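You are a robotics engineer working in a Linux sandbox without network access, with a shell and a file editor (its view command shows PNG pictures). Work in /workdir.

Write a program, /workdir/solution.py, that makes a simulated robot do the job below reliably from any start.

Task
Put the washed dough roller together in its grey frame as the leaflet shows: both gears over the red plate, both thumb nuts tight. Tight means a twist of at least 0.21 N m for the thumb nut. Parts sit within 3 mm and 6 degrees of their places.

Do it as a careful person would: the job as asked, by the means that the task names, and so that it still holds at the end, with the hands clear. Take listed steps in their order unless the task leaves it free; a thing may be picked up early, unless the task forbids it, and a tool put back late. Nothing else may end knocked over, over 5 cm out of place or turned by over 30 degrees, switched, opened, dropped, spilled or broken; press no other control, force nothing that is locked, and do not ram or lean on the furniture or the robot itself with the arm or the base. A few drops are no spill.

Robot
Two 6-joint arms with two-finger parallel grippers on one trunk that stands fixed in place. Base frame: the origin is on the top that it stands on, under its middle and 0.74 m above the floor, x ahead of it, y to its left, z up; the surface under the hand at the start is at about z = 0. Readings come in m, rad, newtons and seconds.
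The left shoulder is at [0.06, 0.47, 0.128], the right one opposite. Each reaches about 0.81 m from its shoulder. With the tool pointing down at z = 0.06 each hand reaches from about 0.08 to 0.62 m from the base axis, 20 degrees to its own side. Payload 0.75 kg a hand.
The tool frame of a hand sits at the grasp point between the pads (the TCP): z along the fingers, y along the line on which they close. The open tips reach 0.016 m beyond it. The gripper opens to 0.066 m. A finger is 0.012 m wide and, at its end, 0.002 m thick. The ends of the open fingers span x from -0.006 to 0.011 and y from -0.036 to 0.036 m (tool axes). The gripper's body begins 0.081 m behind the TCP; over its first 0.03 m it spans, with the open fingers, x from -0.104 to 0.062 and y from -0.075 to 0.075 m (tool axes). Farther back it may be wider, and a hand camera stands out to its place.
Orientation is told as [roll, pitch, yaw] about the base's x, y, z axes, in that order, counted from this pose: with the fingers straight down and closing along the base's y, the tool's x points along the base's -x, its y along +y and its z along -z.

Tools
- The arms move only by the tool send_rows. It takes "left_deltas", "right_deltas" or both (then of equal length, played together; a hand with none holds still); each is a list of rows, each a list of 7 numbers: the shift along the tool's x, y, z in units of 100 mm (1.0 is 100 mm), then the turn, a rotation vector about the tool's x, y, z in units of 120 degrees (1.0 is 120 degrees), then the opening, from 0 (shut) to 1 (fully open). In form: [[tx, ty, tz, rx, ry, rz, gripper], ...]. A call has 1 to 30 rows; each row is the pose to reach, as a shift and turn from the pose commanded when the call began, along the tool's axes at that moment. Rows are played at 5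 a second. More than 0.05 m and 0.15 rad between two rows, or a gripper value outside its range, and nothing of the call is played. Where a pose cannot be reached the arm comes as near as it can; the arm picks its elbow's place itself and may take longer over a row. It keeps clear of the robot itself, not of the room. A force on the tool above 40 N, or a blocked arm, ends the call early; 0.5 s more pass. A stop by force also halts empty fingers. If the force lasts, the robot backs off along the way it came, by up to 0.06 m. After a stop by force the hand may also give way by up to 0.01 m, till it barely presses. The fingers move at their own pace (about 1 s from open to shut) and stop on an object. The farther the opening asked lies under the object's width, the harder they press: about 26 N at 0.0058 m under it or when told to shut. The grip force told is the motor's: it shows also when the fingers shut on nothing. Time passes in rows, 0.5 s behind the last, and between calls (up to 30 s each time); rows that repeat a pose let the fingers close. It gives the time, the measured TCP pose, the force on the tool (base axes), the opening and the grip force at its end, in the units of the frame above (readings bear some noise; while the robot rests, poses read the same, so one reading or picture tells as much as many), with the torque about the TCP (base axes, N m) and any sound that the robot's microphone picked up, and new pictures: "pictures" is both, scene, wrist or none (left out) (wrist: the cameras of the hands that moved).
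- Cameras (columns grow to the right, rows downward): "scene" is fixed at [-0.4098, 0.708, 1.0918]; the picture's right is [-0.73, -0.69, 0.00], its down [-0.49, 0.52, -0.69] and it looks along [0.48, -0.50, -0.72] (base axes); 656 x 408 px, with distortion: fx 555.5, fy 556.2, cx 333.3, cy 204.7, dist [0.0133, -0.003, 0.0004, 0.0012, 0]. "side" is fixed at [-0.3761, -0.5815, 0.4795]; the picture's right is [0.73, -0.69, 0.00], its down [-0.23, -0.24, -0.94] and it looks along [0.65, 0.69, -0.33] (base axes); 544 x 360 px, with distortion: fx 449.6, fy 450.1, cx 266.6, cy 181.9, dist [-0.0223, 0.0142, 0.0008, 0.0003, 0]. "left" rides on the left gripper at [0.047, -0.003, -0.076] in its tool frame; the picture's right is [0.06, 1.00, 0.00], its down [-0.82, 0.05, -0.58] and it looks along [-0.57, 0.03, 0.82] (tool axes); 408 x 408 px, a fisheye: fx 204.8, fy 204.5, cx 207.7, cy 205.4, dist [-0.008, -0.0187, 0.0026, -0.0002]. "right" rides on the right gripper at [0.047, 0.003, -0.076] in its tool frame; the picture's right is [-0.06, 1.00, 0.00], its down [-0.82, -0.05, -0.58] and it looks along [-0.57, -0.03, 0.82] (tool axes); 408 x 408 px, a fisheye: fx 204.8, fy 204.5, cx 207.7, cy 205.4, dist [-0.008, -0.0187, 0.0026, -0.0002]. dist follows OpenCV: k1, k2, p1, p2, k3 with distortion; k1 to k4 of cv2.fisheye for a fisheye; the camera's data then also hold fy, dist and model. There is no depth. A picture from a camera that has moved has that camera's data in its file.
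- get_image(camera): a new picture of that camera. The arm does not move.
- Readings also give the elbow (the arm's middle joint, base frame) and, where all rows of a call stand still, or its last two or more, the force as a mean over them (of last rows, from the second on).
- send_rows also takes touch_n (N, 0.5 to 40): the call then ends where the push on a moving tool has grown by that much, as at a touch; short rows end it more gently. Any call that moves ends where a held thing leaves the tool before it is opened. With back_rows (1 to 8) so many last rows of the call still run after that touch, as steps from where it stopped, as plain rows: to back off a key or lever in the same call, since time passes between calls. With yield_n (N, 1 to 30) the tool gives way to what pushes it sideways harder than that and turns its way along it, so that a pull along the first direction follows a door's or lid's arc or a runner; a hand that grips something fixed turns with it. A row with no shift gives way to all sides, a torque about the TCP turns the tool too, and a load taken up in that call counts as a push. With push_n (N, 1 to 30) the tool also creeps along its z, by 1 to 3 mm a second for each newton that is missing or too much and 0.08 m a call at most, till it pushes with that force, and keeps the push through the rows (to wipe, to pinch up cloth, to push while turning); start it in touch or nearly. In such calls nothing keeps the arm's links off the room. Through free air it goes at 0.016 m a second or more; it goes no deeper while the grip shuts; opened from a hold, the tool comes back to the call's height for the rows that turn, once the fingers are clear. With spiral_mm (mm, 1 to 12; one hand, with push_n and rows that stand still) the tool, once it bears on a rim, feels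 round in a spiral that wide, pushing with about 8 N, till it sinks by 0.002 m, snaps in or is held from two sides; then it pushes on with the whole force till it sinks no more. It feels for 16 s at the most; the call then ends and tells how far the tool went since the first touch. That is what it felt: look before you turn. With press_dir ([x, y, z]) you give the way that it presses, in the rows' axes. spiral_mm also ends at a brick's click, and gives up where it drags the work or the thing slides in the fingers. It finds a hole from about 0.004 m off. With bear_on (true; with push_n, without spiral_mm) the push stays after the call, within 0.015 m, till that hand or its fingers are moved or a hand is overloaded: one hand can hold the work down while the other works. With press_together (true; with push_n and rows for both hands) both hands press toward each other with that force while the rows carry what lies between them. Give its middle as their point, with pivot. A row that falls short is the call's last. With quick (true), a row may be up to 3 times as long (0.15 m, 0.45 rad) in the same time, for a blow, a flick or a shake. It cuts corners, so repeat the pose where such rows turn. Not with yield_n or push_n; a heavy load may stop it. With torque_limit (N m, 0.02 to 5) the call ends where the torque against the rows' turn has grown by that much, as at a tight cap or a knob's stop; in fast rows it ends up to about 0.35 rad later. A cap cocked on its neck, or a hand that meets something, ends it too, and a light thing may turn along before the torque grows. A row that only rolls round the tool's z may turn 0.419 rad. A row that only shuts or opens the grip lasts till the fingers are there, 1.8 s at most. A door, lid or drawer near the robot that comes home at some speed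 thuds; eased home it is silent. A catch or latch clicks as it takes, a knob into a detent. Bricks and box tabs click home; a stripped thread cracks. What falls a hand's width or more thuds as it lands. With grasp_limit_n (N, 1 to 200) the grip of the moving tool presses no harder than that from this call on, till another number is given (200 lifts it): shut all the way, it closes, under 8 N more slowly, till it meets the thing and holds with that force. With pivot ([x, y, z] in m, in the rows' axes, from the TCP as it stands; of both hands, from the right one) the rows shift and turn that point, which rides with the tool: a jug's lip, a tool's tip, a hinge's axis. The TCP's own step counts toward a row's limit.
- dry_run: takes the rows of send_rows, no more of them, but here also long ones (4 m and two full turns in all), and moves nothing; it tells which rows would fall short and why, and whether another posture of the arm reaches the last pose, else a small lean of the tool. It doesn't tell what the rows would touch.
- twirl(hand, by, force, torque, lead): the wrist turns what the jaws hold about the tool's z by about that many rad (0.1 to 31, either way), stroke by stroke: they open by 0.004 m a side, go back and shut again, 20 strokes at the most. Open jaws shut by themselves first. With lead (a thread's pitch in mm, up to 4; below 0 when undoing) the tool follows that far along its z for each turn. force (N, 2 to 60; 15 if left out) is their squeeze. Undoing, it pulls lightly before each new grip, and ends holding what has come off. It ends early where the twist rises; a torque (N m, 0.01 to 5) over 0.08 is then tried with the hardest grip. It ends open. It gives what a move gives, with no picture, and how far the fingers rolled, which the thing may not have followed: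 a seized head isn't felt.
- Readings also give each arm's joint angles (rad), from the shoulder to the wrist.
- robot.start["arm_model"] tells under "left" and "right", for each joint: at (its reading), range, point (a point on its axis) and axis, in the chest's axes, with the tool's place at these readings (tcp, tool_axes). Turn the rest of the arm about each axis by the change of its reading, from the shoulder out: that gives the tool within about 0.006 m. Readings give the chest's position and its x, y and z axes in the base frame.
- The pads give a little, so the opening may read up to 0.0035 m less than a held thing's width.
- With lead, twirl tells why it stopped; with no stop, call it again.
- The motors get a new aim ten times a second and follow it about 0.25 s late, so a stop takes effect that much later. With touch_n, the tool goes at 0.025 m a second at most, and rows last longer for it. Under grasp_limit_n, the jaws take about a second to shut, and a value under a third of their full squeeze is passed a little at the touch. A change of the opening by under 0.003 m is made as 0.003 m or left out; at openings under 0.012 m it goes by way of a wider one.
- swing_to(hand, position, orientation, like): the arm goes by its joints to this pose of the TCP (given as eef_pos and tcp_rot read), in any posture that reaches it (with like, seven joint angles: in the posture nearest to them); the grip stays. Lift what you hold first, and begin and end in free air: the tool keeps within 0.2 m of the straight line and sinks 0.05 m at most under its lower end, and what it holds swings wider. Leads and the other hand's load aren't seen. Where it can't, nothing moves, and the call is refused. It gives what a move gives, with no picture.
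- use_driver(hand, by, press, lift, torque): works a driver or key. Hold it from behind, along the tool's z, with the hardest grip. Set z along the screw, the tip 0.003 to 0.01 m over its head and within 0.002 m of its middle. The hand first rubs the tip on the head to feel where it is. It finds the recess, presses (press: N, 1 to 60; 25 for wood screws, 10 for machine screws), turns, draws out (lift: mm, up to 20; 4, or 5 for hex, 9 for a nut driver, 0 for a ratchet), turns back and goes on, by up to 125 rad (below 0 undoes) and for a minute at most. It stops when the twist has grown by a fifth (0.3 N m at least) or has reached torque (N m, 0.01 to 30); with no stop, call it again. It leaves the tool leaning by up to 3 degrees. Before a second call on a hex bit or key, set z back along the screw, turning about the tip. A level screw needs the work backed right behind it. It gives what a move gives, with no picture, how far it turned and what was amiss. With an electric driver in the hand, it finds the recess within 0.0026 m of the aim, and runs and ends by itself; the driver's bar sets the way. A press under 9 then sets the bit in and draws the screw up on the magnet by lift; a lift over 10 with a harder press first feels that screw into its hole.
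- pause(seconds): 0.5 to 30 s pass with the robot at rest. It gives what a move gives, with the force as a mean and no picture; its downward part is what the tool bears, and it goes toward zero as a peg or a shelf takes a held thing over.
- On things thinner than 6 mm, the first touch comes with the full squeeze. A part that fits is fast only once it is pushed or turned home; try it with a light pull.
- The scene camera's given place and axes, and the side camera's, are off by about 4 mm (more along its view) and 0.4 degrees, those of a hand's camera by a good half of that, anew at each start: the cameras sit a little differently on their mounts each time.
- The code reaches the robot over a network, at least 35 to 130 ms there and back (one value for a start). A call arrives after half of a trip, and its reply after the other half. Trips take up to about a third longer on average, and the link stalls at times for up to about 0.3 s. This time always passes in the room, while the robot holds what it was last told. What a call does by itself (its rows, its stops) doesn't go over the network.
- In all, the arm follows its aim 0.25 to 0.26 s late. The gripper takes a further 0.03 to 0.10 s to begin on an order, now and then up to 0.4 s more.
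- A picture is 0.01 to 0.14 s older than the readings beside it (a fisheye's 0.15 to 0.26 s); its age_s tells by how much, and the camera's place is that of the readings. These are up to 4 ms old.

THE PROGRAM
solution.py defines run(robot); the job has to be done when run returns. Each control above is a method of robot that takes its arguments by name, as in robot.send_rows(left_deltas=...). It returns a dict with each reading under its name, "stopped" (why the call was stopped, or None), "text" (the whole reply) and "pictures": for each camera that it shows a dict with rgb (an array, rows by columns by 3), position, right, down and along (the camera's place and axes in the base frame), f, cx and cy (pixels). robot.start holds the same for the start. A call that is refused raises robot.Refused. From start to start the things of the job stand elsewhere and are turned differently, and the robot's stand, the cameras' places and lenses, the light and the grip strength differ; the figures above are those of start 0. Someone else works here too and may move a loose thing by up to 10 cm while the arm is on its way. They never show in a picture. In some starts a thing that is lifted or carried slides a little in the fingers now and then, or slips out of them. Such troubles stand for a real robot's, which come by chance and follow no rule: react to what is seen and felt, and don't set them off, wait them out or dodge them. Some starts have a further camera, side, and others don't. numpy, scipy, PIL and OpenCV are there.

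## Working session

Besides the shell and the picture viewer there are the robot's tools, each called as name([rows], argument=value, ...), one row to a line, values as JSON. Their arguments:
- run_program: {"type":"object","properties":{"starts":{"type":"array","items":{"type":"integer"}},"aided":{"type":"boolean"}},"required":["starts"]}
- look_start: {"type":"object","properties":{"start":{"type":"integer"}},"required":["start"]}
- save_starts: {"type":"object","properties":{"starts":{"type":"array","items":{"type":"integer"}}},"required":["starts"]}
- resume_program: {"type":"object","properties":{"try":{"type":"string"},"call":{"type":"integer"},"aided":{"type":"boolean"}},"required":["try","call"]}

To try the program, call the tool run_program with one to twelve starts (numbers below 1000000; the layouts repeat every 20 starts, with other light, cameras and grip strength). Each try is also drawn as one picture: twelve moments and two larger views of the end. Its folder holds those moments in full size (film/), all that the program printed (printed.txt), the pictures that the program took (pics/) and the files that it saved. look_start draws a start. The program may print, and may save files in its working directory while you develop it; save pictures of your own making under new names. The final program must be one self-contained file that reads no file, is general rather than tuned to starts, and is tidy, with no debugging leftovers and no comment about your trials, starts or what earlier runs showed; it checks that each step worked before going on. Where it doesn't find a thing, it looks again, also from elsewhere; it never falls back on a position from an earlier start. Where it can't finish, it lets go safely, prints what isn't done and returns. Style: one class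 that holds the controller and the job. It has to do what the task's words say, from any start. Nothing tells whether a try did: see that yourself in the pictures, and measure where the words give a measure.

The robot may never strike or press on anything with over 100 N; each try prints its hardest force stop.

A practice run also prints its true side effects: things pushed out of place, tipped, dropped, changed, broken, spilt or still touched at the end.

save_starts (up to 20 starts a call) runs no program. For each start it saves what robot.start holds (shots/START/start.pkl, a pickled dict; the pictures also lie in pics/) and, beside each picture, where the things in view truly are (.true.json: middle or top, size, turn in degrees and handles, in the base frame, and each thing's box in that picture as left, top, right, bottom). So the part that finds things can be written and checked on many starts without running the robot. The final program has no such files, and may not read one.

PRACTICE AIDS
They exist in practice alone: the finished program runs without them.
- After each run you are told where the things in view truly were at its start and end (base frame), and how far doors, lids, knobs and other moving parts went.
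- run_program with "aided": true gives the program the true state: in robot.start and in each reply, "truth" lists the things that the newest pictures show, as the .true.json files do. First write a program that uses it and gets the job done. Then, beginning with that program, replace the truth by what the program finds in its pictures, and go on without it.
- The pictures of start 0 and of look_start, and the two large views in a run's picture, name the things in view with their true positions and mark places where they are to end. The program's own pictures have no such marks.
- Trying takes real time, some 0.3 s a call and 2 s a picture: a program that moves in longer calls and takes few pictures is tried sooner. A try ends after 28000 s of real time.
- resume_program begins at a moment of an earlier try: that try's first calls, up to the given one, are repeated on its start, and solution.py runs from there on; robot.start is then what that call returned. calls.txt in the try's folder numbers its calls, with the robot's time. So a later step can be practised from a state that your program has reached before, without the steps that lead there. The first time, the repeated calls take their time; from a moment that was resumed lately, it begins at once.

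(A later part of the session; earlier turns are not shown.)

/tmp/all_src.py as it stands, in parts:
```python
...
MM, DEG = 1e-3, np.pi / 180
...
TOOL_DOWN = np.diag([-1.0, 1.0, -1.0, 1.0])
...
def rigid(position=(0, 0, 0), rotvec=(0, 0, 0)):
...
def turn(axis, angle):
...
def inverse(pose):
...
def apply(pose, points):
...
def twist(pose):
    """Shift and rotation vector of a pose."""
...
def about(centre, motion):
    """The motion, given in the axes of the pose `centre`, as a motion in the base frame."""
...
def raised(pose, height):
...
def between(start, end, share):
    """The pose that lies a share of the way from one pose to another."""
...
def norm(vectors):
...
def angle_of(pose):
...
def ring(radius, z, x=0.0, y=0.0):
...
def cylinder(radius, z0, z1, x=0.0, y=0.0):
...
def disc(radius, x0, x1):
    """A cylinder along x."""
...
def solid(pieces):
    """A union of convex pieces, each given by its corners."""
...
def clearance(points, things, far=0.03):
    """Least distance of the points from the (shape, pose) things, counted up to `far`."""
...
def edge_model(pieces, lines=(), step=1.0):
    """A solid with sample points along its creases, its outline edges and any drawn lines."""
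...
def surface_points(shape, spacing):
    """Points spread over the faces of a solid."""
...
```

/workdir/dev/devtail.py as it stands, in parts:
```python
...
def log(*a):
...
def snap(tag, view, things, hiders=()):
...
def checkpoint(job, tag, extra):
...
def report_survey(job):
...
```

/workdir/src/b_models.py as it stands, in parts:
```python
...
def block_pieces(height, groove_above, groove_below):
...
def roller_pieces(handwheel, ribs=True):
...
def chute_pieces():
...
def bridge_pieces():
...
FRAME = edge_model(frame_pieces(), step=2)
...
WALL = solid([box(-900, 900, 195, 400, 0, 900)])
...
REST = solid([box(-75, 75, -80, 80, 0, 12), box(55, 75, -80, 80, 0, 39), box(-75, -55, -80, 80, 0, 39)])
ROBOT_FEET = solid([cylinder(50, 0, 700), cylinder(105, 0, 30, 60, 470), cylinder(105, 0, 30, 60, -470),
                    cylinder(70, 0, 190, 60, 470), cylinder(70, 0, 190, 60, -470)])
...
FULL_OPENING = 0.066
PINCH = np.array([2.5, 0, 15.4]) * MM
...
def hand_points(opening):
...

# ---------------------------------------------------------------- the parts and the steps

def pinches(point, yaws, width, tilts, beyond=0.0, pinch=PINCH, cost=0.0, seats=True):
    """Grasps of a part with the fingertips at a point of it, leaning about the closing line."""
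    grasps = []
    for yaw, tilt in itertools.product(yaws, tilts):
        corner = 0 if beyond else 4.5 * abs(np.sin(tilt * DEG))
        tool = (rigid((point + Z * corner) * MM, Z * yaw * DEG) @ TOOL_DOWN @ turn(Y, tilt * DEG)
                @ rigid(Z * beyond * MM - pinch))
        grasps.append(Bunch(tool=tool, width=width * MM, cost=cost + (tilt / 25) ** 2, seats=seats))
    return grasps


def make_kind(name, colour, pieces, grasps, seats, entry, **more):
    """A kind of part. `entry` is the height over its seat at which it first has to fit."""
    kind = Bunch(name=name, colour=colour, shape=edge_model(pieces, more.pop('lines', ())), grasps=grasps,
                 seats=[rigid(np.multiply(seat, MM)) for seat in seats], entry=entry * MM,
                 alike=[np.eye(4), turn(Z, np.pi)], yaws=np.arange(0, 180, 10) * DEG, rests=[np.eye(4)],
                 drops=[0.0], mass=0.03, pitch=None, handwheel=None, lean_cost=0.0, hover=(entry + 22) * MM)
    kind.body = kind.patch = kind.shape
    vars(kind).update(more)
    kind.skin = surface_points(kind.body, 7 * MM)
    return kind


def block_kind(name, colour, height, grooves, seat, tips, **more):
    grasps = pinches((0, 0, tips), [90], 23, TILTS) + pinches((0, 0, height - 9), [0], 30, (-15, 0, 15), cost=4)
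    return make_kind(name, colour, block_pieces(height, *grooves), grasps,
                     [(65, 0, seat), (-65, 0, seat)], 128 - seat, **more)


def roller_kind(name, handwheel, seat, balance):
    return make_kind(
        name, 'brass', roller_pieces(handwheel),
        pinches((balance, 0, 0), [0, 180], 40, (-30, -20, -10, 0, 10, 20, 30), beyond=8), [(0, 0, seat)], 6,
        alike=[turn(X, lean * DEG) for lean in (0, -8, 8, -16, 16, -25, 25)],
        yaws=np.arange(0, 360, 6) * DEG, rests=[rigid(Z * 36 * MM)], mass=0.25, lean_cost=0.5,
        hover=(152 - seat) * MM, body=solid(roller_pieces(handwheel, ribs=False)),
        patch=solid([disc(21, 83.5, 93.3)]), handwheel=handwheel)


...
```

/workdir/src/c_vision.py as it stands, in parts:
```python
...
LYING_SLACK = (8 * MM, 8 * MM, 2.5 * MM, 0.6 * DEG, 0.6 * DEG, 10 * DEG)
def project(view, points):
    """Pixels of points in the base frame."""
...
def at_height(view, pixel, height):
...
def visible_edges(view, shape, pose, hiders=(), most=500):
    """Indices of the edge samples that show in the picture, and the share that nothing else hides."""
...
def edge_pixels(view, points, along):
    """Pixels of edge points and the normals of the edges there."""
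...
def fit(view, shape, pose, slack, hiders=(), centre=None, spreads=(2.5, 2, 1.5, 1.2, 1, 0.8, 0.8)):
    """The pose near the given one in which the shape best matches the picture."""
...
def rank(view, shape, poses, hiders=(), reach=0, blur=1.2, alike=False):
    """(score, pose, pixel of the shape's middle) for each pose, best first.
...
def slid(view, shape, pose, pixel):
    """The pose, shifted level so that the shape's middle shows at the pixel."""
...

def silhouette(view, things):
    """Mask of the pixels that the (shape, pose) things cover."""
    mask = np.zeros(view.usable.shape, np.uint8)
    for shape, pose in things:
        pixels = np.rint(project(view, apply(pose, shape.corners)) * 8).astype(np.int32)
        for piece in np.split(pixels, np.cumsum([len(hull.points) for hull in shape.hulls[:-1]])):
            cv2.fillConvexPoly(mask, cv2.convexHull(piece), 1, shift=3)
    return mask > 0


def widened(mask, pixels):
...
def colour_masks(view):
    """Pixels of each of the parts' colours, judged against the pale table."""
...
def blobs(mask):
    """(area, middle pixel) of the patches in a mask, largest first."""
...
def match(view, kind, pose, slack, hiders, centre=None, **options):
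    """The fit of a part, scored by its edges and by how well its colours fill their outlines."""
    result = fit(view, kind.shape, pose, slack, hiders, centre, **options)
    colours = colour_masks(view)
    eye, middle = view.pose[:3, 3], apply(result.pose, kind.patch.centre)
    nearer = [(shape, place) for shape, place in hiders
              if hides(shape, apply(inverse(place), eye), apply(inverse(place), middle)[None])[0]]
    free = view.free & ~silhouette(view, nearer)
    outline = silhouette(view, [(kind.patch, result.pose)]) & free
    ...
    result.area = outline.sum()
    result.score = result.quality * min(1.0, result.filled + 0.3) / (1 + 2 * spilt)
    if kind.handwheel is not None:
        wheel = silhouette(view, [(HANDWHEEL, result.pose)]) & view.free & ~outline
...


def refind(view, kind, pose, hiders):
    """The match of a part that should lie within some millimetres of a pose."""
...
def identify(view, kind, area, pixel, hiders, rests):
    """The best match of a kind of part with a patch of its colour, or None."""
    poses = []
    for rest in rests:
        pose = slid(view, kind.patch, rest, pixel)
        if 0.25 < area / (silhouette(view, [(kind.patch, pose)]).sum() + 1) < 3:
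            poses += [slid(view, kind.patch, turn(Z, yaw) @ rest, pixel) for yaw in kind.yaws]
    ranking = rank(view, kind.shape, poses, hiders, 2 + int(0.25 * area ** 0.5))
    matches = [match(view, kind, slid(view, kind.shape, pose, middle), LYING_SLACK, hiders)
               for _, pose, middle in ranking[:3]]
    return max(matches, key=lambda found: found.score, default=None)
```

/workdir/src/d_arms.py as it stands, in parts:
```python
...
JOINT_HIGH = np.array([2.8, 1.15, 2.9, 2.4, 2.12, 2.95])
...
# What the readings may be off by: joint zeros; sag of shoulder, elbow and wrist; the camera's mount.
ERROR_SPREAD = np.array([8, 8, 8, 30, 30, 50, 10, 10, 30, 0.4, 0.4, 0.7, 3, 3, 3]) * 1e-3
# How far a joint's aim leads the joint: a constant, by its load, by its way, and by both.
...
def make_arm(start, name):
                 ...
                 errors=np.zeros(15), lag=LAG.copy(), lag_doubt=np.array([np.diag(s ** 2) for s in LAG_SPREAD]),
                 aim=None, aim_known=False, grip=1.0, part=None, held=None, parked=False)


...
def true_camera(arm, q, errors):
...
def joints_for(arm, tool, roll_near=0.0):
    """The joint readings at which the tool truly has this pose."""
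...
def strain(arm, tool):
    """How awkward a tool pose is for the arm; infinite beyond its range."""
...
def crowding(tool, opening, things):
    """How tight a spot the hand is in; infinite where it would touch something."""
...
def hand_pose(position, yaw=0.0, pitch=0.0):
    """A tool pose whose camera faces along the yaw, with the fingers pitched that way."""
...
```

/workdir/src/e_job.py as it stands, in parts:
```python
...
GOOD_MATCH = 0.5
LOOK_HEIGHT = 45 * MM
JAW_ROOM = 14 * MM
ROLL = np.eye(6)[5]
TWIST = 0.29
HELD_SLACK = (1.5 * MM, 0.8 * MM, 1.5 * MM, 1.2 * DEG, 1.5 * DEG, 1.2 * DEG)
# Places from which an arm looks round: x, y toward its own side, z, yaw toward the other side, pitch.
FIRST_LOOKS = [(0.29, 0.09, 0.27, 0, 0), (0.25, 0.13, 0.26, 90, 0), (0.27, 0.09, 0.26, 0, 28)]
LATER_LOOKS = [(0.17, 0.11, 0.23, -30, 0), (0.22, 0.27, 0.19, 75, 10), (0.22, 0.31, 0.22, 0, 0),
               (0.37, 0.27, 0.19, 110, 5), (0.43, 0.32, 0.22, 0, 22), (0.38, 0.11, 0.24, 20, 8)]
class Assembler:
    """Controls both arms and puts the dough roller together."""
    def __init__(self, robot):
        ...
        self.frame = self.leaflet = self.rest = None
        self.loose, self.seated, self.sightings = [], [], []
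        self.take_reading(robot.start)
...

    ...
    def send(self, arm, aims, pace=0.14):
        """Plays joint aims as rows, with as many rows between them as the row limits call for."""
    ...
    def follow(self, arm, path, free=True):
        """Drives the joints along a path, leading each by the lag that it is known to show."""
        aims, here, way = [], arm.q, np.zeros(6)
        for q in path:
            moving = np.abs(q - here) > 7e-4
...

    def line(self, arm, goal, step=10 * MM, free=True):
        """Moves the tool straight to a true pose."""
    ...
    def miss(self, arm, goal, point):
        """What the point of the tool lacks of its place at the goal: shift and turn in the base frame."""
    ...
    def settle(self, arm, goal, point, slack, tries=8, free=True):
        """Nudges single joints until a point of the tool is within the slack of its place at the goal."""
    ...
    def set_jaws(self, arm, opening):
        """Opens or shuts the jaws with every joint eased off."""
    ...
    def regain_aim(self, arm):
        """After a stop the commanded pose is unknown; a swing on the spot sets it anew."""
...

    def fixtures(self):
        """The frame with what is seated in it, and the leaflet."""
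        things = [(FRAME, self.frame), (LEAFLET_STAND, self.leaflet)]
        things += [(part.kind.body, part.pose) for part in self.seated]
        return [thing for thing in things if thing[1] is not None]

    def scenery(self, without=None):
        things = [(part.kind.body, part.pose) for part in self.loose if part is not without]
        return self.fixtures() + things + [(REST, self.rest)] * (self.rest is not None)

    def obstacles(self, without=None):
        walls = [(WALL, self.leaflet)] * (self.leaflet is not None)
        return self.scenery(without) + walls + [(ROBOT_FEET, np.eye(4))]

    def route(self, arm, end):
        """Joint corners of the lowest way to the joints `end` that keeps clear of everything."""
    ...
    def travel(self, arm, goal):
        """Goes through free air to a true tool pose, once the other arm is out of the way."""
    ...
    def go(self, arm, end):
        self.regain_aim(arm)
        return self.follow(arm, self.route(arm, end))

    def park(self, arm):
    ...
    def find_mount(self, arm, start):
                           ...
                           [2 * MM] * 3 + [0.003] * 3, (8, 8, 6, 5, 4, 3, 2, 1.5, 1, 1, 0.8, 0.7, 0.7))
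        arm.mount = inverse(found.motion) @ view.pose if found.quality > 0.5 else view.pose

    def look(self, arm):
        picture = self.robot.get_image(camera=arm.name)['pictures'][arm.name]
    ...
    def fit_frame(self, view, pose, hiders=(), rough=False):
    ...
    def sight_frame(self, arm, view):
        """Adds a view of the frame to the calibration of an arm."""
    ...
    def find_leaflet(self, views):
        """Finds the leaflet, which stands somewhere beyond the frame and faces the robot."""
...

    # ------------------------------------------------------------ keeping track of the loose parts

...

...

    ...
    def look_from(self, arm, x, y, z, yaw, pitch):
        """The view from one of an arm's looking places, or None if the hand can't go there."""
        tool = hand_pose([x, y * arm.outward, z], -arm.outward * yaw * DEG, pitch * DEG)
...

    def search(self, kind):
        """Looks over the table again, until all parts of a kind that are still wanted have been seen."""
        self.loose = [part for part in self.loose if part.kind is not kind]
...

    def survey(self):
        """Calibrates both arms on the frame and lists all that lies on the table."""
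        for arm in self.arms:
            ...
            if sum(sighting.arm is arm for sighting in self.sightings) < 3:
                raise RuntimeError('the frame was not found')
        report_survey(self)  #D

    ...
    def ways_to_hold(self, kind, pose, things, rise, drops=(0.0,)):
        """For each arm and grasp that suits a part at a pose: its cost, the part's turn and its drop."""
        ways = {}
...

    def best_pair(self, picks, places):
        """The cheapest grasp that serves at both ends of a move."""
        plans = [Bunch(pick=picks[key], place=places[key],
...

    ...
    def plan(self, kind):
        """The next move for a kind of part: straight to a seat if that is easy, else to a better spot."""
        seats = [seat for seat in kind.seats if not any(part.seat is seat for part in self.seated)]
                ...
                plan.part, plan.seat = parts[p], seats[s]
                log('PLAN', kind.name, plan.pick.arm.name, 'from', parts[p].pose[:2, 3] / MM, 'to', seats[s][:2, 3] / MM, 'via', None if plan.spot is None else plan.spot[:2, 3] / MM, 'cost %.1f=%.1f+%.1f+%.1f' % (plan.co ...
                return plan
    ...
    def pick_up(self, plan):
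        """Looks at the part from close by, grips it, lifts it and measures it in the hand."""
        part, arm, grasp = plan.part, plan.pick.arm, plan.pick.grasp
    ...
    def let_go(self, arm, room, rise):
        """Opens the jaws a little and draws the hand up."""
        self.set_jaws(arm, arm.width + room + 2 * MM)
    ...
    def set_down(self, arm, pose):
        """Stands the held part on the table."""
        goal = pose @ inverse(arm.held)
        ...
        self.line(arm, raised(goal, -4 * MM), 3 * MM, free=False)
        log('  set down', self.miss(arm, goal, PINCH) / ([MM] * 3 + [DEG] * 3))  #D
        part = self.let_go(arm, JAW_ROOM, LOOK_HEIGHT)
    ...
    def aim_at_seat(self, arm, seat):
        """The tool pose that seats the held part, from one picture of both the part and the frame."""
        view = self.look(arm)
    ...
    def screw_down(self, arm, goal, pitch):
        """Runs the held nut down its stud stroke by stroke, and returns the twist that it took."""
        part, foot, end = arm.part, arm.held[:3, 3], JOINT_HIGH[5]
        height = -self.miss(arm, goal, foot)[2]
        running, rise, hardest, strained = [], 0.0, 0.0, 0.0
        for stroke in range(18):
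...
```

```bash
cd /workdir && grep -h "loose\|errors\|frame \[" runs/011_start17/log.txt | cut -c9-120; grep -h "sight right" runs/011_start17/log.txt | cut -c1-100; for s in 1 2 3 4 5 6 7 17; do grep -h "close look" runs/011_start$s/log.txt | sed -E 's/.*look ([0-9.]+) \[ *([-0-9.]+) +([-0-9.]+).*/\1:\2,\3/' | tr '\n' ' '; echo; done
```

```text
frame [ 274.5 -26.9 0. 0. 0. -1568.4] rms [ 0.6 0.7 0.8 0.9 0.8 1. 0.7 0.9 0.9 0.7 0.9 0.3 0.8 0.8 0.7 0.8]
errors right [-25.3 -10.3 0.8 89.3 -19.9 0.7 4.7 -1.2 -3.5 -0.4 -0.3 0.1 -0.8 3.3 3.8]
errors left [ 16.7 -11.5 2.8 -26.8 -9.7 -39.4 2.7 0.4 -3.4 0.7 -0.1 -0.4 3.8 -1.8 -3.7]
  loose bridge bar [418.3 -16. 7.2] 0.69 0.35 [ 4.3 3. 1.2]
  loose dough chute [ 186. -210. 16.4] 0.73 0.28 [-1. 9. -0.6]
  loose dough chute [ 468.4 386.7 17.7] 0.7 0.3 [ 0.4 3.7 0.7]
  loose handwheel roller [ 144.1 251.5 33.4] 0.53 0.23 [ 2.1 2.5 -2.6]
  loose lower bearing block [ 254.9 -339.2 9. ] 0.78 0.26 [ 2.9 10.8 0. ]
  loose lower bearing block [100.2 -53.3 10.1] 0.6 0.34 [ 6.2 5.7 1.1]
  loose middle bearing block [ 407.2 -379.4 19.9] 0.77 0.29 [ 4.2 13.6 -1.1]
  loose middle bearing block [ 293.7 -397.1 18.6] 0.72 0.29 [ 1.7 9.9 -2.4]
  loose plain roller [ 237.3 218.2 33.4] 0.5 0.33 [10.3 1.2 -2.6]
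  loose thumb nut [ 334.9 -306.2 1.1] 0.58 0.27 [-0.1 12.8 -6.9]
  loose thumb nut [ 193. 167.6 7.8] 0.69 0.4 [-263. -90.4 -0.2]
  loose thumb nut [ 460.1 259.4 3.9] 0.8 0.3 [ 4.1 1.4 -4.1]
  loose upper bearing block [ 394.1 -216.3 18.7] 0.67 0.29 [ 0.1 14.7 -0.3]
  loose upper bearing block [ 513.2 -308.7 18.5] 0.76 0.31 [ 4.2 16.3 -0.5]
  loose upper bearing block [ 242.9 299.7 21.8] 0.53 0.26 [-151.1 530.7 2.8]
  5 p1    sight right (0.74, 1.0, ([-14.1, 18.8, -7.5, -76.5, -54. , 112.2]))
  7 p2    sight right (0.76, 1.0, ([-1.6, 0.5, -1.2, -2.5, -7.8, -2.8]))
  9 p3    sight right (0.76, 0.78, ([-0.9, -0.5, -0.3, -2.1, 1.4, 1.8]))
 11 p4    sight right (0.77, 0.84, ([ 0.3, -0.4, 0.1, -3.3, 2.3, -7.4]))
 13 p5    sight right (0.69, 1.0, ([ 0.1, 0.8, 0.6, -0.6, -1. , -3. ]))
 15 p6    sight right (0.74, 0.63, ([-0.6, 1. , 1.6, 1.1, -1.3, -1.5]))
 17 p7    sight right (0.7, 1.0, ([-0. , 0.4, 2.4, -2.3, -6.3, 0.2]))
 19 p8    sight right (0.0, 0.0, ([ 0., 0., 0., 0., 0., 0.]))
 21 p9    sight right (0.76, 0.72, ([-0.6, 0.7, 1. , -0.7, -4.6, 4.9]))
0.74:4.9,3. 0.71:0.4,1.7 0.69:-0.1,-0.2 0.69:0.,0. 0.63:-0.3,0.7 0.67:-1.,-0.6 0.8:1.1,-0.5 0.74:-0.2,-1.8 0.83:-0.6,0.5 0.57:0.6,1. 0.77:-0.6,-1.1 0.79:-1.1,1.1 0.81:0.,0. 0.6:-1.9,1.1 0.74:2.3,-0.2 0.83:-0.5,0.3 0.78:-3.8,3. 
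0.76:-4.1,1.6 0.75:0.2,-0. 0.55:0.6,2.2 0.79:-0.,1.6 0.77:-0.1,-1.2 0.63:-0.5,0.3 0.51:0.9,-1. 0.58:-0.5,0.5 0.58:1.3,0.6 0.8:1.8,3.4 0.78:-1.5,0.7 0.69:-0.6,1.7 0.78:-1.9,-0.4 0.82:-1.2,-0.2 
0.78:-0.4,-2.8 0.77:2.,0.8 0.59:2.6,-0.4 0.7:-4.9,0.1 0.66:0.,0. 0.72:-0.2,0.4 0.72:1.8,0.6 0.57:1.5,1.5 0.67:-5.2,8.2 0.76:0.1,2. 0.62:1.6,-1.9 0.76:-1.3,-1.7 0.74:0.4,0.2 0.73:0.6,-1.2 0.78:1.,-0.2 0.76:2.1,0.6 
0.76:0.2,-0.5 0.75:-1.4,-0.9 0.75:0.6,1.8 0.63:1.5,0.7 0.7:-1.8,-1.3 0.74:3.9,2.1 0.55:2.6,-0.2 0.66:-0.2,1.4 0.7:0.,-0.3 0.84:-1.8,-0.2 0.78:-0.4,-1.3 0.7:0.3,0.5 0.65:-2.,-1.1 0.81:2.1,2.6 0.79:0.1,-1.3 
0.77:3.,0.7 0.76:2.6,-1.3 
0.74:0.2,-1.6 0.72:0.4,-1.4 0.77:2.3,0.2 0.56:1.2,-1. 0.7:0.5,-1.1 0.73:-1.,0. 0.53:2.3,1.6 0.59:0.7,-1.4 0.57:0.1,0.6 0.84:0.4,-1.4 0.81:-0.9,-1. 0.68:0.3,-0.6 0.8:-2.5,-1.4 0.79:-0.3,-0.2 
0.5:-1.5,-6.4 0.76:4.7,-0. 0.66:0.9,0.8 0.7:2.,0.8 0.76:-0.3,2.5 0.73:-0.2,-0.5 0.57:0.5,-1.6 0.7:0.5,0.9 0.61:-1.,0.6 0.68:0.,0. 0.67:-2.5,0.8 0.59:1.7,-0.4 0.6:1.7,-0.4 0.67:0.5,0.5 0.64:0.1,-0.6 0.6:0.7,2.1 0.82:-0.5,-1.2 0.77:0.1,0.5 0.72:1.5,0.5 0.8:-2.3,-0.5 0.79:0.7,-2.7 
0.78:-6.7,-7. 0.7:-2.1,2.3 0.51:-0.7,2. 0.7:3.6,0.8 0.75:0.4,-0.2 0.54:1.5,-6.7 0.67:0.,0. 0.63:-0.4,-0.7 0.6:-1.2,-0.2 0.82:0.7,-1.6 0.81:0.7,1.8 0.74:0.9,-3.1 0.79:-0.2,1. 0.79:-1.8,-0.4 
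```

```bash
cd /workdir && python - <<'E'
# ---------------- models
p='src/b_models.py'; s=open(p).read()
s=s[:s.index("# ---------------------------------------------------------------- the parts and the steps")]
s+='''# ---------------------------------------------------------------- the parts and the steps

TILTS = range(-40, 41, 10)
ALL_ROUND = range(-180, 180, 10)
ON_SIDE, ON_END, OVERTURNED = turn(X, np.pi / 2), turn(Y, np.pi / 2), turn(X, np.pi)


def pinches(point, yaws, width, tilts, beyond=0.0, pinch=PINCH, cost=0.0, seats=True):
    """Grasps with the fingertips at or beyond a point of a part, leaning about the closing line."""
    grasps = []
    for yaw, tilt in itertools.product(yaws, tilts):
        corner = 0 if beyond else 4.5 * abs(np.sin(tilt * DEG))
        tool = (rigid((point + Z * corner) * MM, Z * yaw * DEG) @ TOOL_DOWN @ turn(Y, tilt * DEG)
                @ rigid(Z * beyond * MM - pinch))
        grasps.append(Bunch(tool=tool, width=width * MM, cost=cost, seats=seats))
    return grasps


def make_kind(name, colour, pieces, grasps, seats, entry, lines=(), lies=(), **more):
    """A kind of part.

    `entry` is the height over its seat at which it first has to fit. `alike` are the motions that
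    leave it as it is, `rests` the ways it lies on the table, upright first, and `laid` the way in
    which it is laid out. `patch` is the piece of it that shows its colour.
    """
    kind = Bunch(name=name, colour=colour, shape=edge_model(pieces, lines), grasps=grasps,
                 seats=[rigid(np.multiply(seat, MM)) for seat in seats], entry=entry * MM, hover=(entry + 22) * MM,
                 alike=[np.eye(4), turn(Z, np.pi)], yaw_step=10, upright=np.eye(4), laid=np.eye(4), drops=[0.0],
                 mass=0.03, gloss=0.3, pitch=None, handwheel=None, lean_cost=0.0)
    kind.body = kind.patch = kind.shape
    vars(kind).update(more)
    kind.skin = surface_points(kind.body, 7 * MM)
    kind.rests = [raised(pose, -apply(pose, kind.shape.corners)[:, 2].min()) for pose in (kind.upright, *lies)]
    return kind


def block_kind(name, colour, height, grooves, seat, tips, **more):
    middle = (0, 0, height / 2)
    grasps = (pinches((0, 0, tips), [90], 23, TILTS) + pinches(middle, [90], 23, ALL_ROUND, 2, cost=5)
              + pinches(middle, [0], 37, ALL_ROUND, 2, cost=6, seats=False))
    alike, lies = [np.eye(4), turn(Z, np.pi)], [ON_END, ON_SIDE]
    if grooves[0] == grooves[1]:
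        alike += [raised(OVERTURNED @ pose, height * MM) for pose in alike]
    else:
        lies.append(OVERTURNED)
    return make_kind(name, colour, block_pieces(height, *grooves), grasps, [(65, 0, seat), (-65, 0, seat)],
                     128 - seat, lies=lies, alike=alike, **more)


def roller_kind(name, handwheel, seat, balance, slope):
    return make_kind(
        name, 'brass', roller_pieces(handwheel), pinches((balance, 0, 0), [0, 180], 40, range(-30, 31, 10), 8),
        [(0.6, 0, seat)], 6, hover=(152 - seat) * MM, handwheel=handwheel, mass=0.25, gloss=0.8,
        alike=[turn(X, lean * DEG) for lean in (0, -8, 8, -16, 16, -25, 25)], lean_cost=0.5, yaw_step=6,
        upright=turn(Y, -slope * DEG), laid=rigid(Z * 36 * MM),
        body=solid(roller_pieces(handwheel, ribs=False)), patch=solid([disc(21, 83.5, 93.3)]))


def chute_kind():
    grasps = [grasp for y in (0, -10, 10)
              for grasp in pinches((44.25, y, 22), [90, -90], 3.5, TILTS, cost=(y / 8) ** 2)]
    grasps += pinches((0, 0, 16.5), [0], 56, ALL_ROUND, 6, cost=8, seats=False)
    return make_kind('dough chute', 'green', chute_pieces(), grasps, [(0, 53, 45.6), (0, -53, 45.6)], 12.7,
                     lies=[OVERTURNED])


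def bridge_kind():
    grasps = pinches((0, 0, 4), [0], 28, TILTS) + pinches((0, 0, 6), [0], 28, ALL_ROUND, 2, cost=8, seats=False)
    return make_kind('bridge bar', 'black', bridge_pieces(), grasps, [(0, 0, 128)], 28, lies=[ON_END, OVERTURNED],
                     lines=[ring(4.5, z, 65 * side, 27 * side) for side in (1, -1) for z in (-0.05, 12.05)])


def nut_kind():
    grasps = [grasp for tilt in (0, 2, -2, 4, -4, 6, -6)
              for grasp in pinches((0, 0, 4), [0], 28, [tilt], pinch=PINCH * Z, cost=abs(tilt))]
    grasps += pinches((0, 0, 10.5), [0], 28, ALL_ROUND, 4, seats=False)
    return make_kind('thumb nut', 'brass', [cylinder(15, 5.5, 16), cylinder(9, 0, 5.5)], grasps,
                     [(65, 27, 140), (-65, -27, 140)], 16, lines=[ring(4.2, 16.05), ring(4.2, -0.05)],
                     lies=[ON_END, OVERTURNED], alike=[turn(Z, yaw * DEG) for yaw in range(0, 360, 30)],
                     pitch=1.25 * MM)


STEPS = [block_kind('lower bearing block', 'brass', 18, (1, 0), 30, 6, drops=np.arange(0, 0.041, 0.004)),
         roller_kind('handwheel roller', True, 47.5, 15.3, 2.8),
         block_kind('middle bearing block', 'blue', 41, (1, 1), 48, 26),
         roller_kind('plain roller', False, 88.5, 7.7, 0.4),
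         block_kind('upper bearing block', 'black', 38, (0, 1), 89, 25),
         chute_kind(), bridge_kind(), nut_kind()]


def headings(kind, rest, step):
    """The poses of a part that rests in some way, turned about the vertical as far as they differ."""
    same = [pose for pose in (inverse(rest) @ turn(Z, yaw * DEG) @ rest for yaw in (30, 180))]
    span = next((yaw for yaw, pose in zip((step, 180), same)
                 if any(angle_of(inverse(alike) @ pose) < DEG for alike in kind.alike)), 360)
    return [turn(Z, yaw * DEG) @ rest for yaw in range(0, span, step)]
'''
s=s.replace("""    same = [pose for pose in (inverse(rest) @ turn(Z, yaw * DEG) @ rest for yaw in (30, 180))]
    span = next((yaw for yaw, pose in zip((step, 180), same)
                 if any(angle_of(inverse(alike) @ pose) < DEG for alike in kind.alike)), 360)
""","""    def repeats(yaw):
        return any(angle_of(inverse(rest @ alike) @ turn(Z, yaw * DEG) @ rest) < DEG for alike in kind.alike)

    span = step if repeats(30) else 180 if repeats(180) else 360
""")
open(p,'w').write(s)
# ---------------- vision
p='src/c_vision.py'; s=open(p).read()
s=s.replace("min(1.0, result.filled + 0.3)","min(1.0, result.filled + kind.gloss)")
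s=s.replace("""    for rest in rests:
        pose = slid(view, kind.patch, rest, pixel)
        if 0.25 < area / (silhouette(view, [(kind.patch, pose)]).sum() + 1) < 3:
            poses += [slid(view, kind.patch, turn(Z, yaw) @ rest, pixel) for yaw in kind.yaws]
    ranking = rank(view, kind.shape, poses, hiders, 2 + int(0.25 * area ** 0.5))
    matches = [match(view, kind, slid(view, kind.shape, pose, middle), LYING_SLACK, hiders)
               for _, pose, middle in ranking[:3]]
""","""    for rest in rests:
        if 0.25 < area / (silhouette(view, [(kind.patch, slid(view, kind.patch, rest, pixel))]).sum() + 1) < 3:
            poses = [slid(view, kind.patch, pose, pixel) for pose in headings(kind, rest, kind.yaw_step)]
            matches += [match(view, kind, slid(view, kind.shape, pose, middle), LYING_SLACK, hiders) for _, pose, middle
                        in rank(view, kind.shape, poses, hiders, 2 + int(0.25 * area ** 0.5))[:3]]
""").replace('''patch of its colour, or None."""
    poses = []''','''patch of its colour, or None."""
    matches = []''')
s=s.replace('''def silhouette(view, things):''','''def grounded(view, shape, pose):
    """The pose, moved along its sight line until it no longer seems to reach into the table."""
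    middle, depth = apply(pose, shape.centre), max(0, -apply(pose, shape.corners)[:, 2].min())
    return slid(view, shape, raised(pose, depth), project(view, middle[None])[0])


def silhouette(view, things):''')
open(p,'w').write(s)
p='src/d_arms.py'; s=open(p).read()
s=s.replace("np.array([8, 8, 8, 30, 30, 50, 10, 10, 30,","np.array([18, 10, 8, 40, 30, 50, 10, 10, 30,")
s=s.replace("part=None, held=None, parked=False)","part=None, grasp=None, held=None, parked=False)")
open(p,'w').write(s)

# ---------------- split the class into files
s=open('src/e_job.py').read()
i=s.index("    # ------------------------------------------------------------ keeping track of the loose parts")
head=s[:i]
head=head.replace("self.loose, self.seated, self.sightings = [], [], []","self.loose, self.seated, self.sightings, self.tumbled = [], [], [], set()")
head=head.replace("""        aims, here, way = [], arm.q, np.zeros(6)
""","""        self.regain_aim(arm)
        aims, here, way = [], arm.q, np.zeros(6)
""").replace("""        self.regain_aim(arm)
        return self.follow(arm, self.route(arm, end))""","""        return self.follow(arm, self.route(arm, end))""")
head=head.replace("""        arm.mount = inverse(found.motion) @ view.pose if found.quality > 0.5 else view.pose
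""","""        arm.mount = inverse(found.motion) @ view.pose if found.quality > 0.5 else view.pose
        arm.lens = {key: vars(view)[key] for key in ('fisheye', 'focal', 'centre', 'dist', 'usable')}
""")
head=head.replace('''    def fixtures(self):
        """The frame with what is seated in it, and the leaflet."""''','''    def fixtures(self, without=None):
        """The frame with what is seated in it, and the leaflet."""''').replace("for part in self.seated]\n        return [thing","for part in self.seated if part is not without]\n        return [thing").replace("return self.fixtures() + things","return self.fixtures(without) + things")
head=head.replace("TWIST = 0.29\n","""TIGHT, TWIST = 0.21, 0.29
# Offsets in millimetres at which a part is offered to its seat, one after the other.
OFFERS = [(0, 0), (0, 0), (0.9, 0), (-0.9, 0), (0, 0.9), (0, -0.9)]
""")
open('src/e_job.py','w').write(head)
E
cat > src/f_track.py <<'E'
    # ------------------------------------------------------------ keeping track of the loose parts

    def wanting(self, kind):
        return len(kind.seats) - sum(part.kind is kind for part in self.seated)

    def unlist(self, part):
        self.loose = [other for other in self.loose if other is not part]
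        self.seated = [other for other in self.seated if other is not part]

    def notice(self, view, far=0.42, sought=None):
        """Brings the list of loose parts up to date with a picture. Returns the pose of the part sought."""
        eye, seen = view.pose[:3, 3], None
        for part in list(self.loose):
            span, hiders = norm(part.pose[:3, 3] - eye), self.scenery(part)
            if part is sought or span < far and visible_edges(view, part.kind.shape, part.pose, hiders)[1] > 0.7:
                found = refind(view, part.kind, part.pose, hiders)
                if found.score > GOOD_MATCH or part is sought and found.quality > 0.65:
                    if span < part.span + 0.03 or part is sought:
                        part.pose, part.span = grounded(view, part.kind.shape, found.pose), span
                        part.score = max(found.score, GOOD_MATCH)
                    if part is sought:
                        seen = found.pose
                elif part is sought or found.area > 60 and found.filled < 0.3 and found.quality < 0.55:
                    log('  unlist', part.kind.name, part.pose[:2, 3] / MM, round(found.quality, 2), round(found.filled, 2), round(found.score, 2))  #D
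                    self.unlist(part)
        for colour in ('brass', 'green', 'blue', 'black'):
            known = [(shape, pose) for shape, pose in self.scenery() if shape is not REST]
            for area, pixel in blobs(colour_masks(view)[colour] & ~widened(silhouette(view, known), 2)):
                place = at_height(view, pixel, 0.015)
                if norm(place - eye) < far and clearance(place[None], self.bounds()) > 0:
                    self.add_part(view, colour, area, pixel)
        rollers = [part.pose for part in self.loose if part.kind.handwheel is not None and part.pose[2, 3] > 0.029]
        if len(rollers) == 2 and abs(norm(rollers[0][:3, 3] - rollers[1][:3, 3]) - 0.09) < 0.01:
            middle = between(*rollers, 0.5)
            self.rest = rigid(middle[:3, 3] * [1, 1, 0], Z * np.arctan2(middle[1, 0], middle[0, 0]))
        snap('notice', view, [(part.kind.shape, part.pose) for part in self.loose], self.fixtures())  #D
        return seen

    def add_part(self, view, colour, area, pixel):
        """Lists the part that a patch of colour turns out to be, in place of poorer finds at that spot."""
        matches = [(identify(view, kind, area, pixel, self.scenery(),
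                             [kind.laid] + kind.rests * (kind.name in self.tumbled)), kind)
                   for kind in STEPS if kind.colour == colour and self.wanting(kind)]
        matches = [(found, kind) for found, kind in matches if found and found.score > GOOD_MATCH and found.shown > 0.6]
        if not matches:
            return
        found, kind = max(matches, key=lambda pair: pair[0].score)
        part = Bunch(kind=kind, pose=grounded(view, kind.shape, found.pose), score=found.score,
                     span=norm(found.pose[:3, 3] - view.pose[:3, 3]))
        skin = apply(part.pose, kind.skin)
        rivals = [other for other in self.loose if clearance(skin, [(other.kind.body, other.pose)]) < -1.4 * MM]
        if clearance(skin, [(FRAME, self.frame)]) > -3.5 * MM and all(
                other.kind is kind or other.score < part.score for other in rivals):
            for other in rivals:
                self.unlist(other)
            self.loose.append(part)

    def look_from(self, arm, x, y, z, yaw, pitch):
        """The view from one of an arm's looking places, or None if the hand can't go there."""
        tool = hand_pose([x, y * arm.outward, z], -arm.outward * yaw * DEG, pitch * DEG)
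        if strain(arm, tool) < np.inf and clearance(apply(tool, hand_points(arm.width)), self.obstacles()) > 0.025:
            self.travel(arm, tool)
            return self.look(arm)
        return None

    def vantages(self, arm, part):
        """Tool poses from which a part and its height show well, best first."""
        shape, hiders, things = part.kind.shape, self.scenery(part), self.obstacles()
        middle, ranking = apply(part.pose, shape.centre), []
        for yaw, pitch in itertools.product(range(0, 360, 45), (-15, 0, 15)):
            for span in (0.14, 0.18, 0.23):
                tool = hand_pose(middle, yaw * DEG, pitch * DEG)
                tool[:3, 3] -= apply(tool @ arm.mount, Z * span) - middle
                cost = strain(arm, tool)
                if cost < 12 and clearance(apply(tool, hand_points(FULL_OPENING)[::2]), things) > 0.014:
                    view = Bunch(pose=tool @ arm.mount, fingers=[], **arm.lens)
                    index, share = visible_edges(view, shape, part.pose, hiders, 80)
                    points = apply(part.pose, shape.points[index])
                    pixels, normals = edge_pixels(view, points, shape.along[index] @ part.pose[:3, :3].T)
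                    shifts = ((project(view, points + Z * MM) - pixels) * normals).sum(1)
                    ranking.append((share ** 2 * (shifts @ shifts) / (len(index) + 1) / (1 + cost / 20), tool))
                    break
        return [tool for _, tool in sorted(ranking, key=lambda entry: -entry[0])]

    def search(self, kind):
        """Looks over the table again, until all parts of a kind that are still wanted have been seen."""
        self.loose = [part for part in self.loose if part.kind is not kind]
        for arm, place in itertools.product(sorted(self.arms, key=lambda arm: arm.parked), LATER_LOOKS + FIRST_LOOKS):
            view = self.look_from(arm, *place)
            if view is not None:
                self.notice(view)
            if sum(part.kind is kind and part.score > 0.6 for part in self.loose) >= self.wanting(kind):
                break

    def survey(self):
        """Calibrates both arms on the frame and lists all that lies on the table."""
        for arm in self.arms:
            views = []
            for place in FIRST_LOOKS + LATER_LOOKS:
                view = self.look_from(arm, *place) if self.leaflet is not None or place[0] < 0.3 else None
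                if view is None:
                    continue
                self.sight_frame(arm, view)
                if sum(sighting.arm is arm for sighting in self.sightings) < 3:
                    views.append(view)
                    continue
                if self.leaflet is None:
                    for earlier in views:
                        earlier.pose = true_camera(arm, earlier.q, arm.errors)
                    self.find_leaflet(views + [view])
                self.notice(view)
            if sum(sighting.arm is arm for sighting in self.sightings) < 3:
                raise RuntimeError('the frame was not found')
        report_survey(self)  #D

E
cat > src/g_plan.py <<'E'
    # ------------------------------------------------------------ planning

    def ways_to_hold(self, kind, pose, things, rise, among=None, drops=(0.0,)):
        """For each arm and grasp that suits a part at a pose: its cost, the part's turn and its drop."""
        ways = {}
        for arm, (index, grasp) in itertools.product(self.arms, enumerate(kind.grasps)):
            key = arm.name, index
            for count, alike in enumerate(kind.alike if among is None or key in among else ()):
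                tool = pose @ alike @ grasp.tool
                if tool[2, 2] > -np.cos(61 * DEG):
                    continue
                cost = (max(strain(arm, tool), strain(arm, raised(tool, rise))) + kind.lean_cost * count
                        + 5 * (1 + tool[2, 2]))
                for drop, room in itertools.product(drops, (JAW_ROOM, JAW_ROOM / 2)):
                    least = ways[key].cost if key in ways else np.inf
                    total = cost + drop / (4 * MM) + 3 * (room < JAW_ROOM)
                    if total < least:
                        total += crowding(raised(tool, drop), min(grasp.width + room, FULL_OPENING), things)
                    if total < least:
                        ways[key] = Bunch(arm=arm, grasp=grasp, cost=total, alike=alike, drop=drop, room=room)
        return ways

    def best_pair(self, picks, places):
        """The cheapest grasp that serves at both ends of a move."""
        plans = [Bunch(pick=picks[key], place=places[key], spot=None,
                       cost=picks[key].cost + places[key].cost + picks[key].grasp.cost)
                 for key in picks if key in places]
        return min(plans, key=lambda plan: plan.cost, default=None)

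    def free_spots(self, part, rests):
        """For places on the table, handiest first, the poses in which a part has room there."""
        things, used = self.obstacles(part), []
        poses = [pose for rest in rests for pose in headings(part.kind, rest, 30)]
        spots = [np.array([x, y, 0]) for x in np.arange(0.1, 0.5, 0.02) for y in np.arange(-0.36, 0.37, 0.02)]
        room = [clearance(spot + cylinder(20, 5, 30) * MM, things, 0.07) for spot in spots]
        remote = [max(norm(spot[:2] - arm.shoulder[:2]) for arm in self.arms) for spot in spots]
        for k in np.argsort(np.subtract(remote, np.multiply(room, 3))):
            if room[k] > 0.012 and all(norm(spots[k] - spot) > 0.05 for spot in used):
                placed = [rigid(spots[k] - apply(pose, part.kind.shape.centre) * [1, 1, 0]) @ pose for pose in poses]
                placed = [pose for pose in placed if clearance(apply(pose, part.kind.skin[::2]), things) > 0.014]
                if placed:
                    used.append(spots[k])
                    yield placed

    def relay(self, part, picks, places):
        """A move to a spot from which the part can go straight to its seat, or where it lies more upright."""
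        def slant(pose):
            return min(np.arccos(np.clip((pose @ alike)[2, 2], -1, 1)) for alike in kind.alike)

        kind, things, best = part.kind, self.obstacles(part), None
        rests = [rest for rest in kind.rests if rest is kind.rests[0] or slant(rest) < slant(part.pose) - 0.5]
        for count, poses in enumerate(itertools.islice(self.free_spots(part, rests), 14)):
            if best and count >= (3 if best.cost < 18 or slant(part.pose) > 0.5 else 7):
                break
            for pose in poses:
                there = self.ways_to_hold(kind, pose, things, LOOK_HEIGHT, picks.keys() | places.keys())
                plan, onward = self.best_pair(picks, there), self.best_pair(there, places)
                if plan and (onward or slant(pose) < slant(part.pose) - 0.5):
                    plan.spot, plan.cost = pose, plan.cost + min(onward.cost if onward else 99, 30 + 20 * slant(pose))
                    if best is None or plan.cost < best.cost:
                        best = plan
        return best

    def headroom(self, part):
        """How far a part has to rise to be clear of what is around it."""
        skin = apply(part.pose, part.kind.skin)
        beside_frame = clearance(skin * [1, 1, 0] + Z * 0.004, [(FRAME, self.frame)]) < 0
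        return max(LOOK_HEIGHT, 0.15 - skin[:, 2].min()) if beside_frame else LOOK_HEIGHT

    def plan(self, kind):
        """The next move for a kind of part: straight to a seat if that is easy, else to a better spot."""
        seats = [seat for seat in kind.seats if not any(part.seat is seat for part in self.seated)]
        parts = sorted((part for part in self.loose if part.kind is kind), key=lambda part: -part.score)[:len(seats)]
        picks = [self.ways_to_hold(kind, part.pose, self.obstacles(part), self.headroom(part)) for part in parts]
        seating = {(arm.name, index) for arm in self.arms for index, grasp in enumerate(kind.grasps) if grasp.seats}
        fixed = self.fixtures() + self.bounds()
        places = [self.ways_to_hold(kind, self.frame @ seat, fixed, kind.hover, seating, kind.drops) for seat in seats]
        direct = {(p, s): self.best_pair(picks[p], places[s]) for p in range(len(parts)) for s in range(len(seats))}
        costs = {key: min(plan.cost, 60) if plan else 60 for key, plan in direct.items()}
        for p, s in sorted(costs, key=lambda key: (costs[key] + costs.get((1 - key[0], 1 - key[1]), 0), costs[key])):
            plan = direct[p, s]
            if costs[p, s] > 24 and picks[p]:
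                other = self.relay(parts[p], picks[p], places[s])
                if other and other.cost + 10 < (plan.cost if plan else np.inf):
                    plan = other
            if plan:
                plan.part, plan.seat = parts[p], seats[s]
                log('PLAN', kind.name, plan.pick.arm.name, 'from', parts[p].pose[:3, 3] / MM, 'to', seats[s][:2, 3] / MM, 'via', None if plan.spot is None else (plan.spot[:2, 3] / MM, plan.spot[2, :3]), 'cost %.1f=%.1f+%.1f+%.1f' % (plan.cost, plan.pick.cost, plan.place.cost, plan.pick.grasp.cost), 'tilt', round(np.degrees(np.arccos(-(parts[p].pose @ plan.pick.alike @ plan.pick.grasp.tool)[2, 2]))), 'drop', plan.place.drop / MM)  #D
                return plan
        log('NO PLAN', kind.name, len(parts), [len(p) for p in picks], [len(p) for p in places])  #D
        return None

E
cat > src/h_act.py <<'E'
    # ------------------------------------------------------------ picking up and putting down

    def see_held(self, arm, view, hiders):
        """Measures how the part lies in the hand, where it may have slid."""
        kind, pinch = arm.part.kind, arm.tool @ rigid(PINCH)
        pose = arm.tool @ arm.held
        found = match(view, kind, pose, HELD_SLACK, hiders, pinch, spreads=(3, 2.5, 2, 1.5, 1.2, 1, 0.8, 0.8))
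        slides = [about(pinch, rigid([x * MM, 0, z * MM], Y * tilt * DEG)) @ pose
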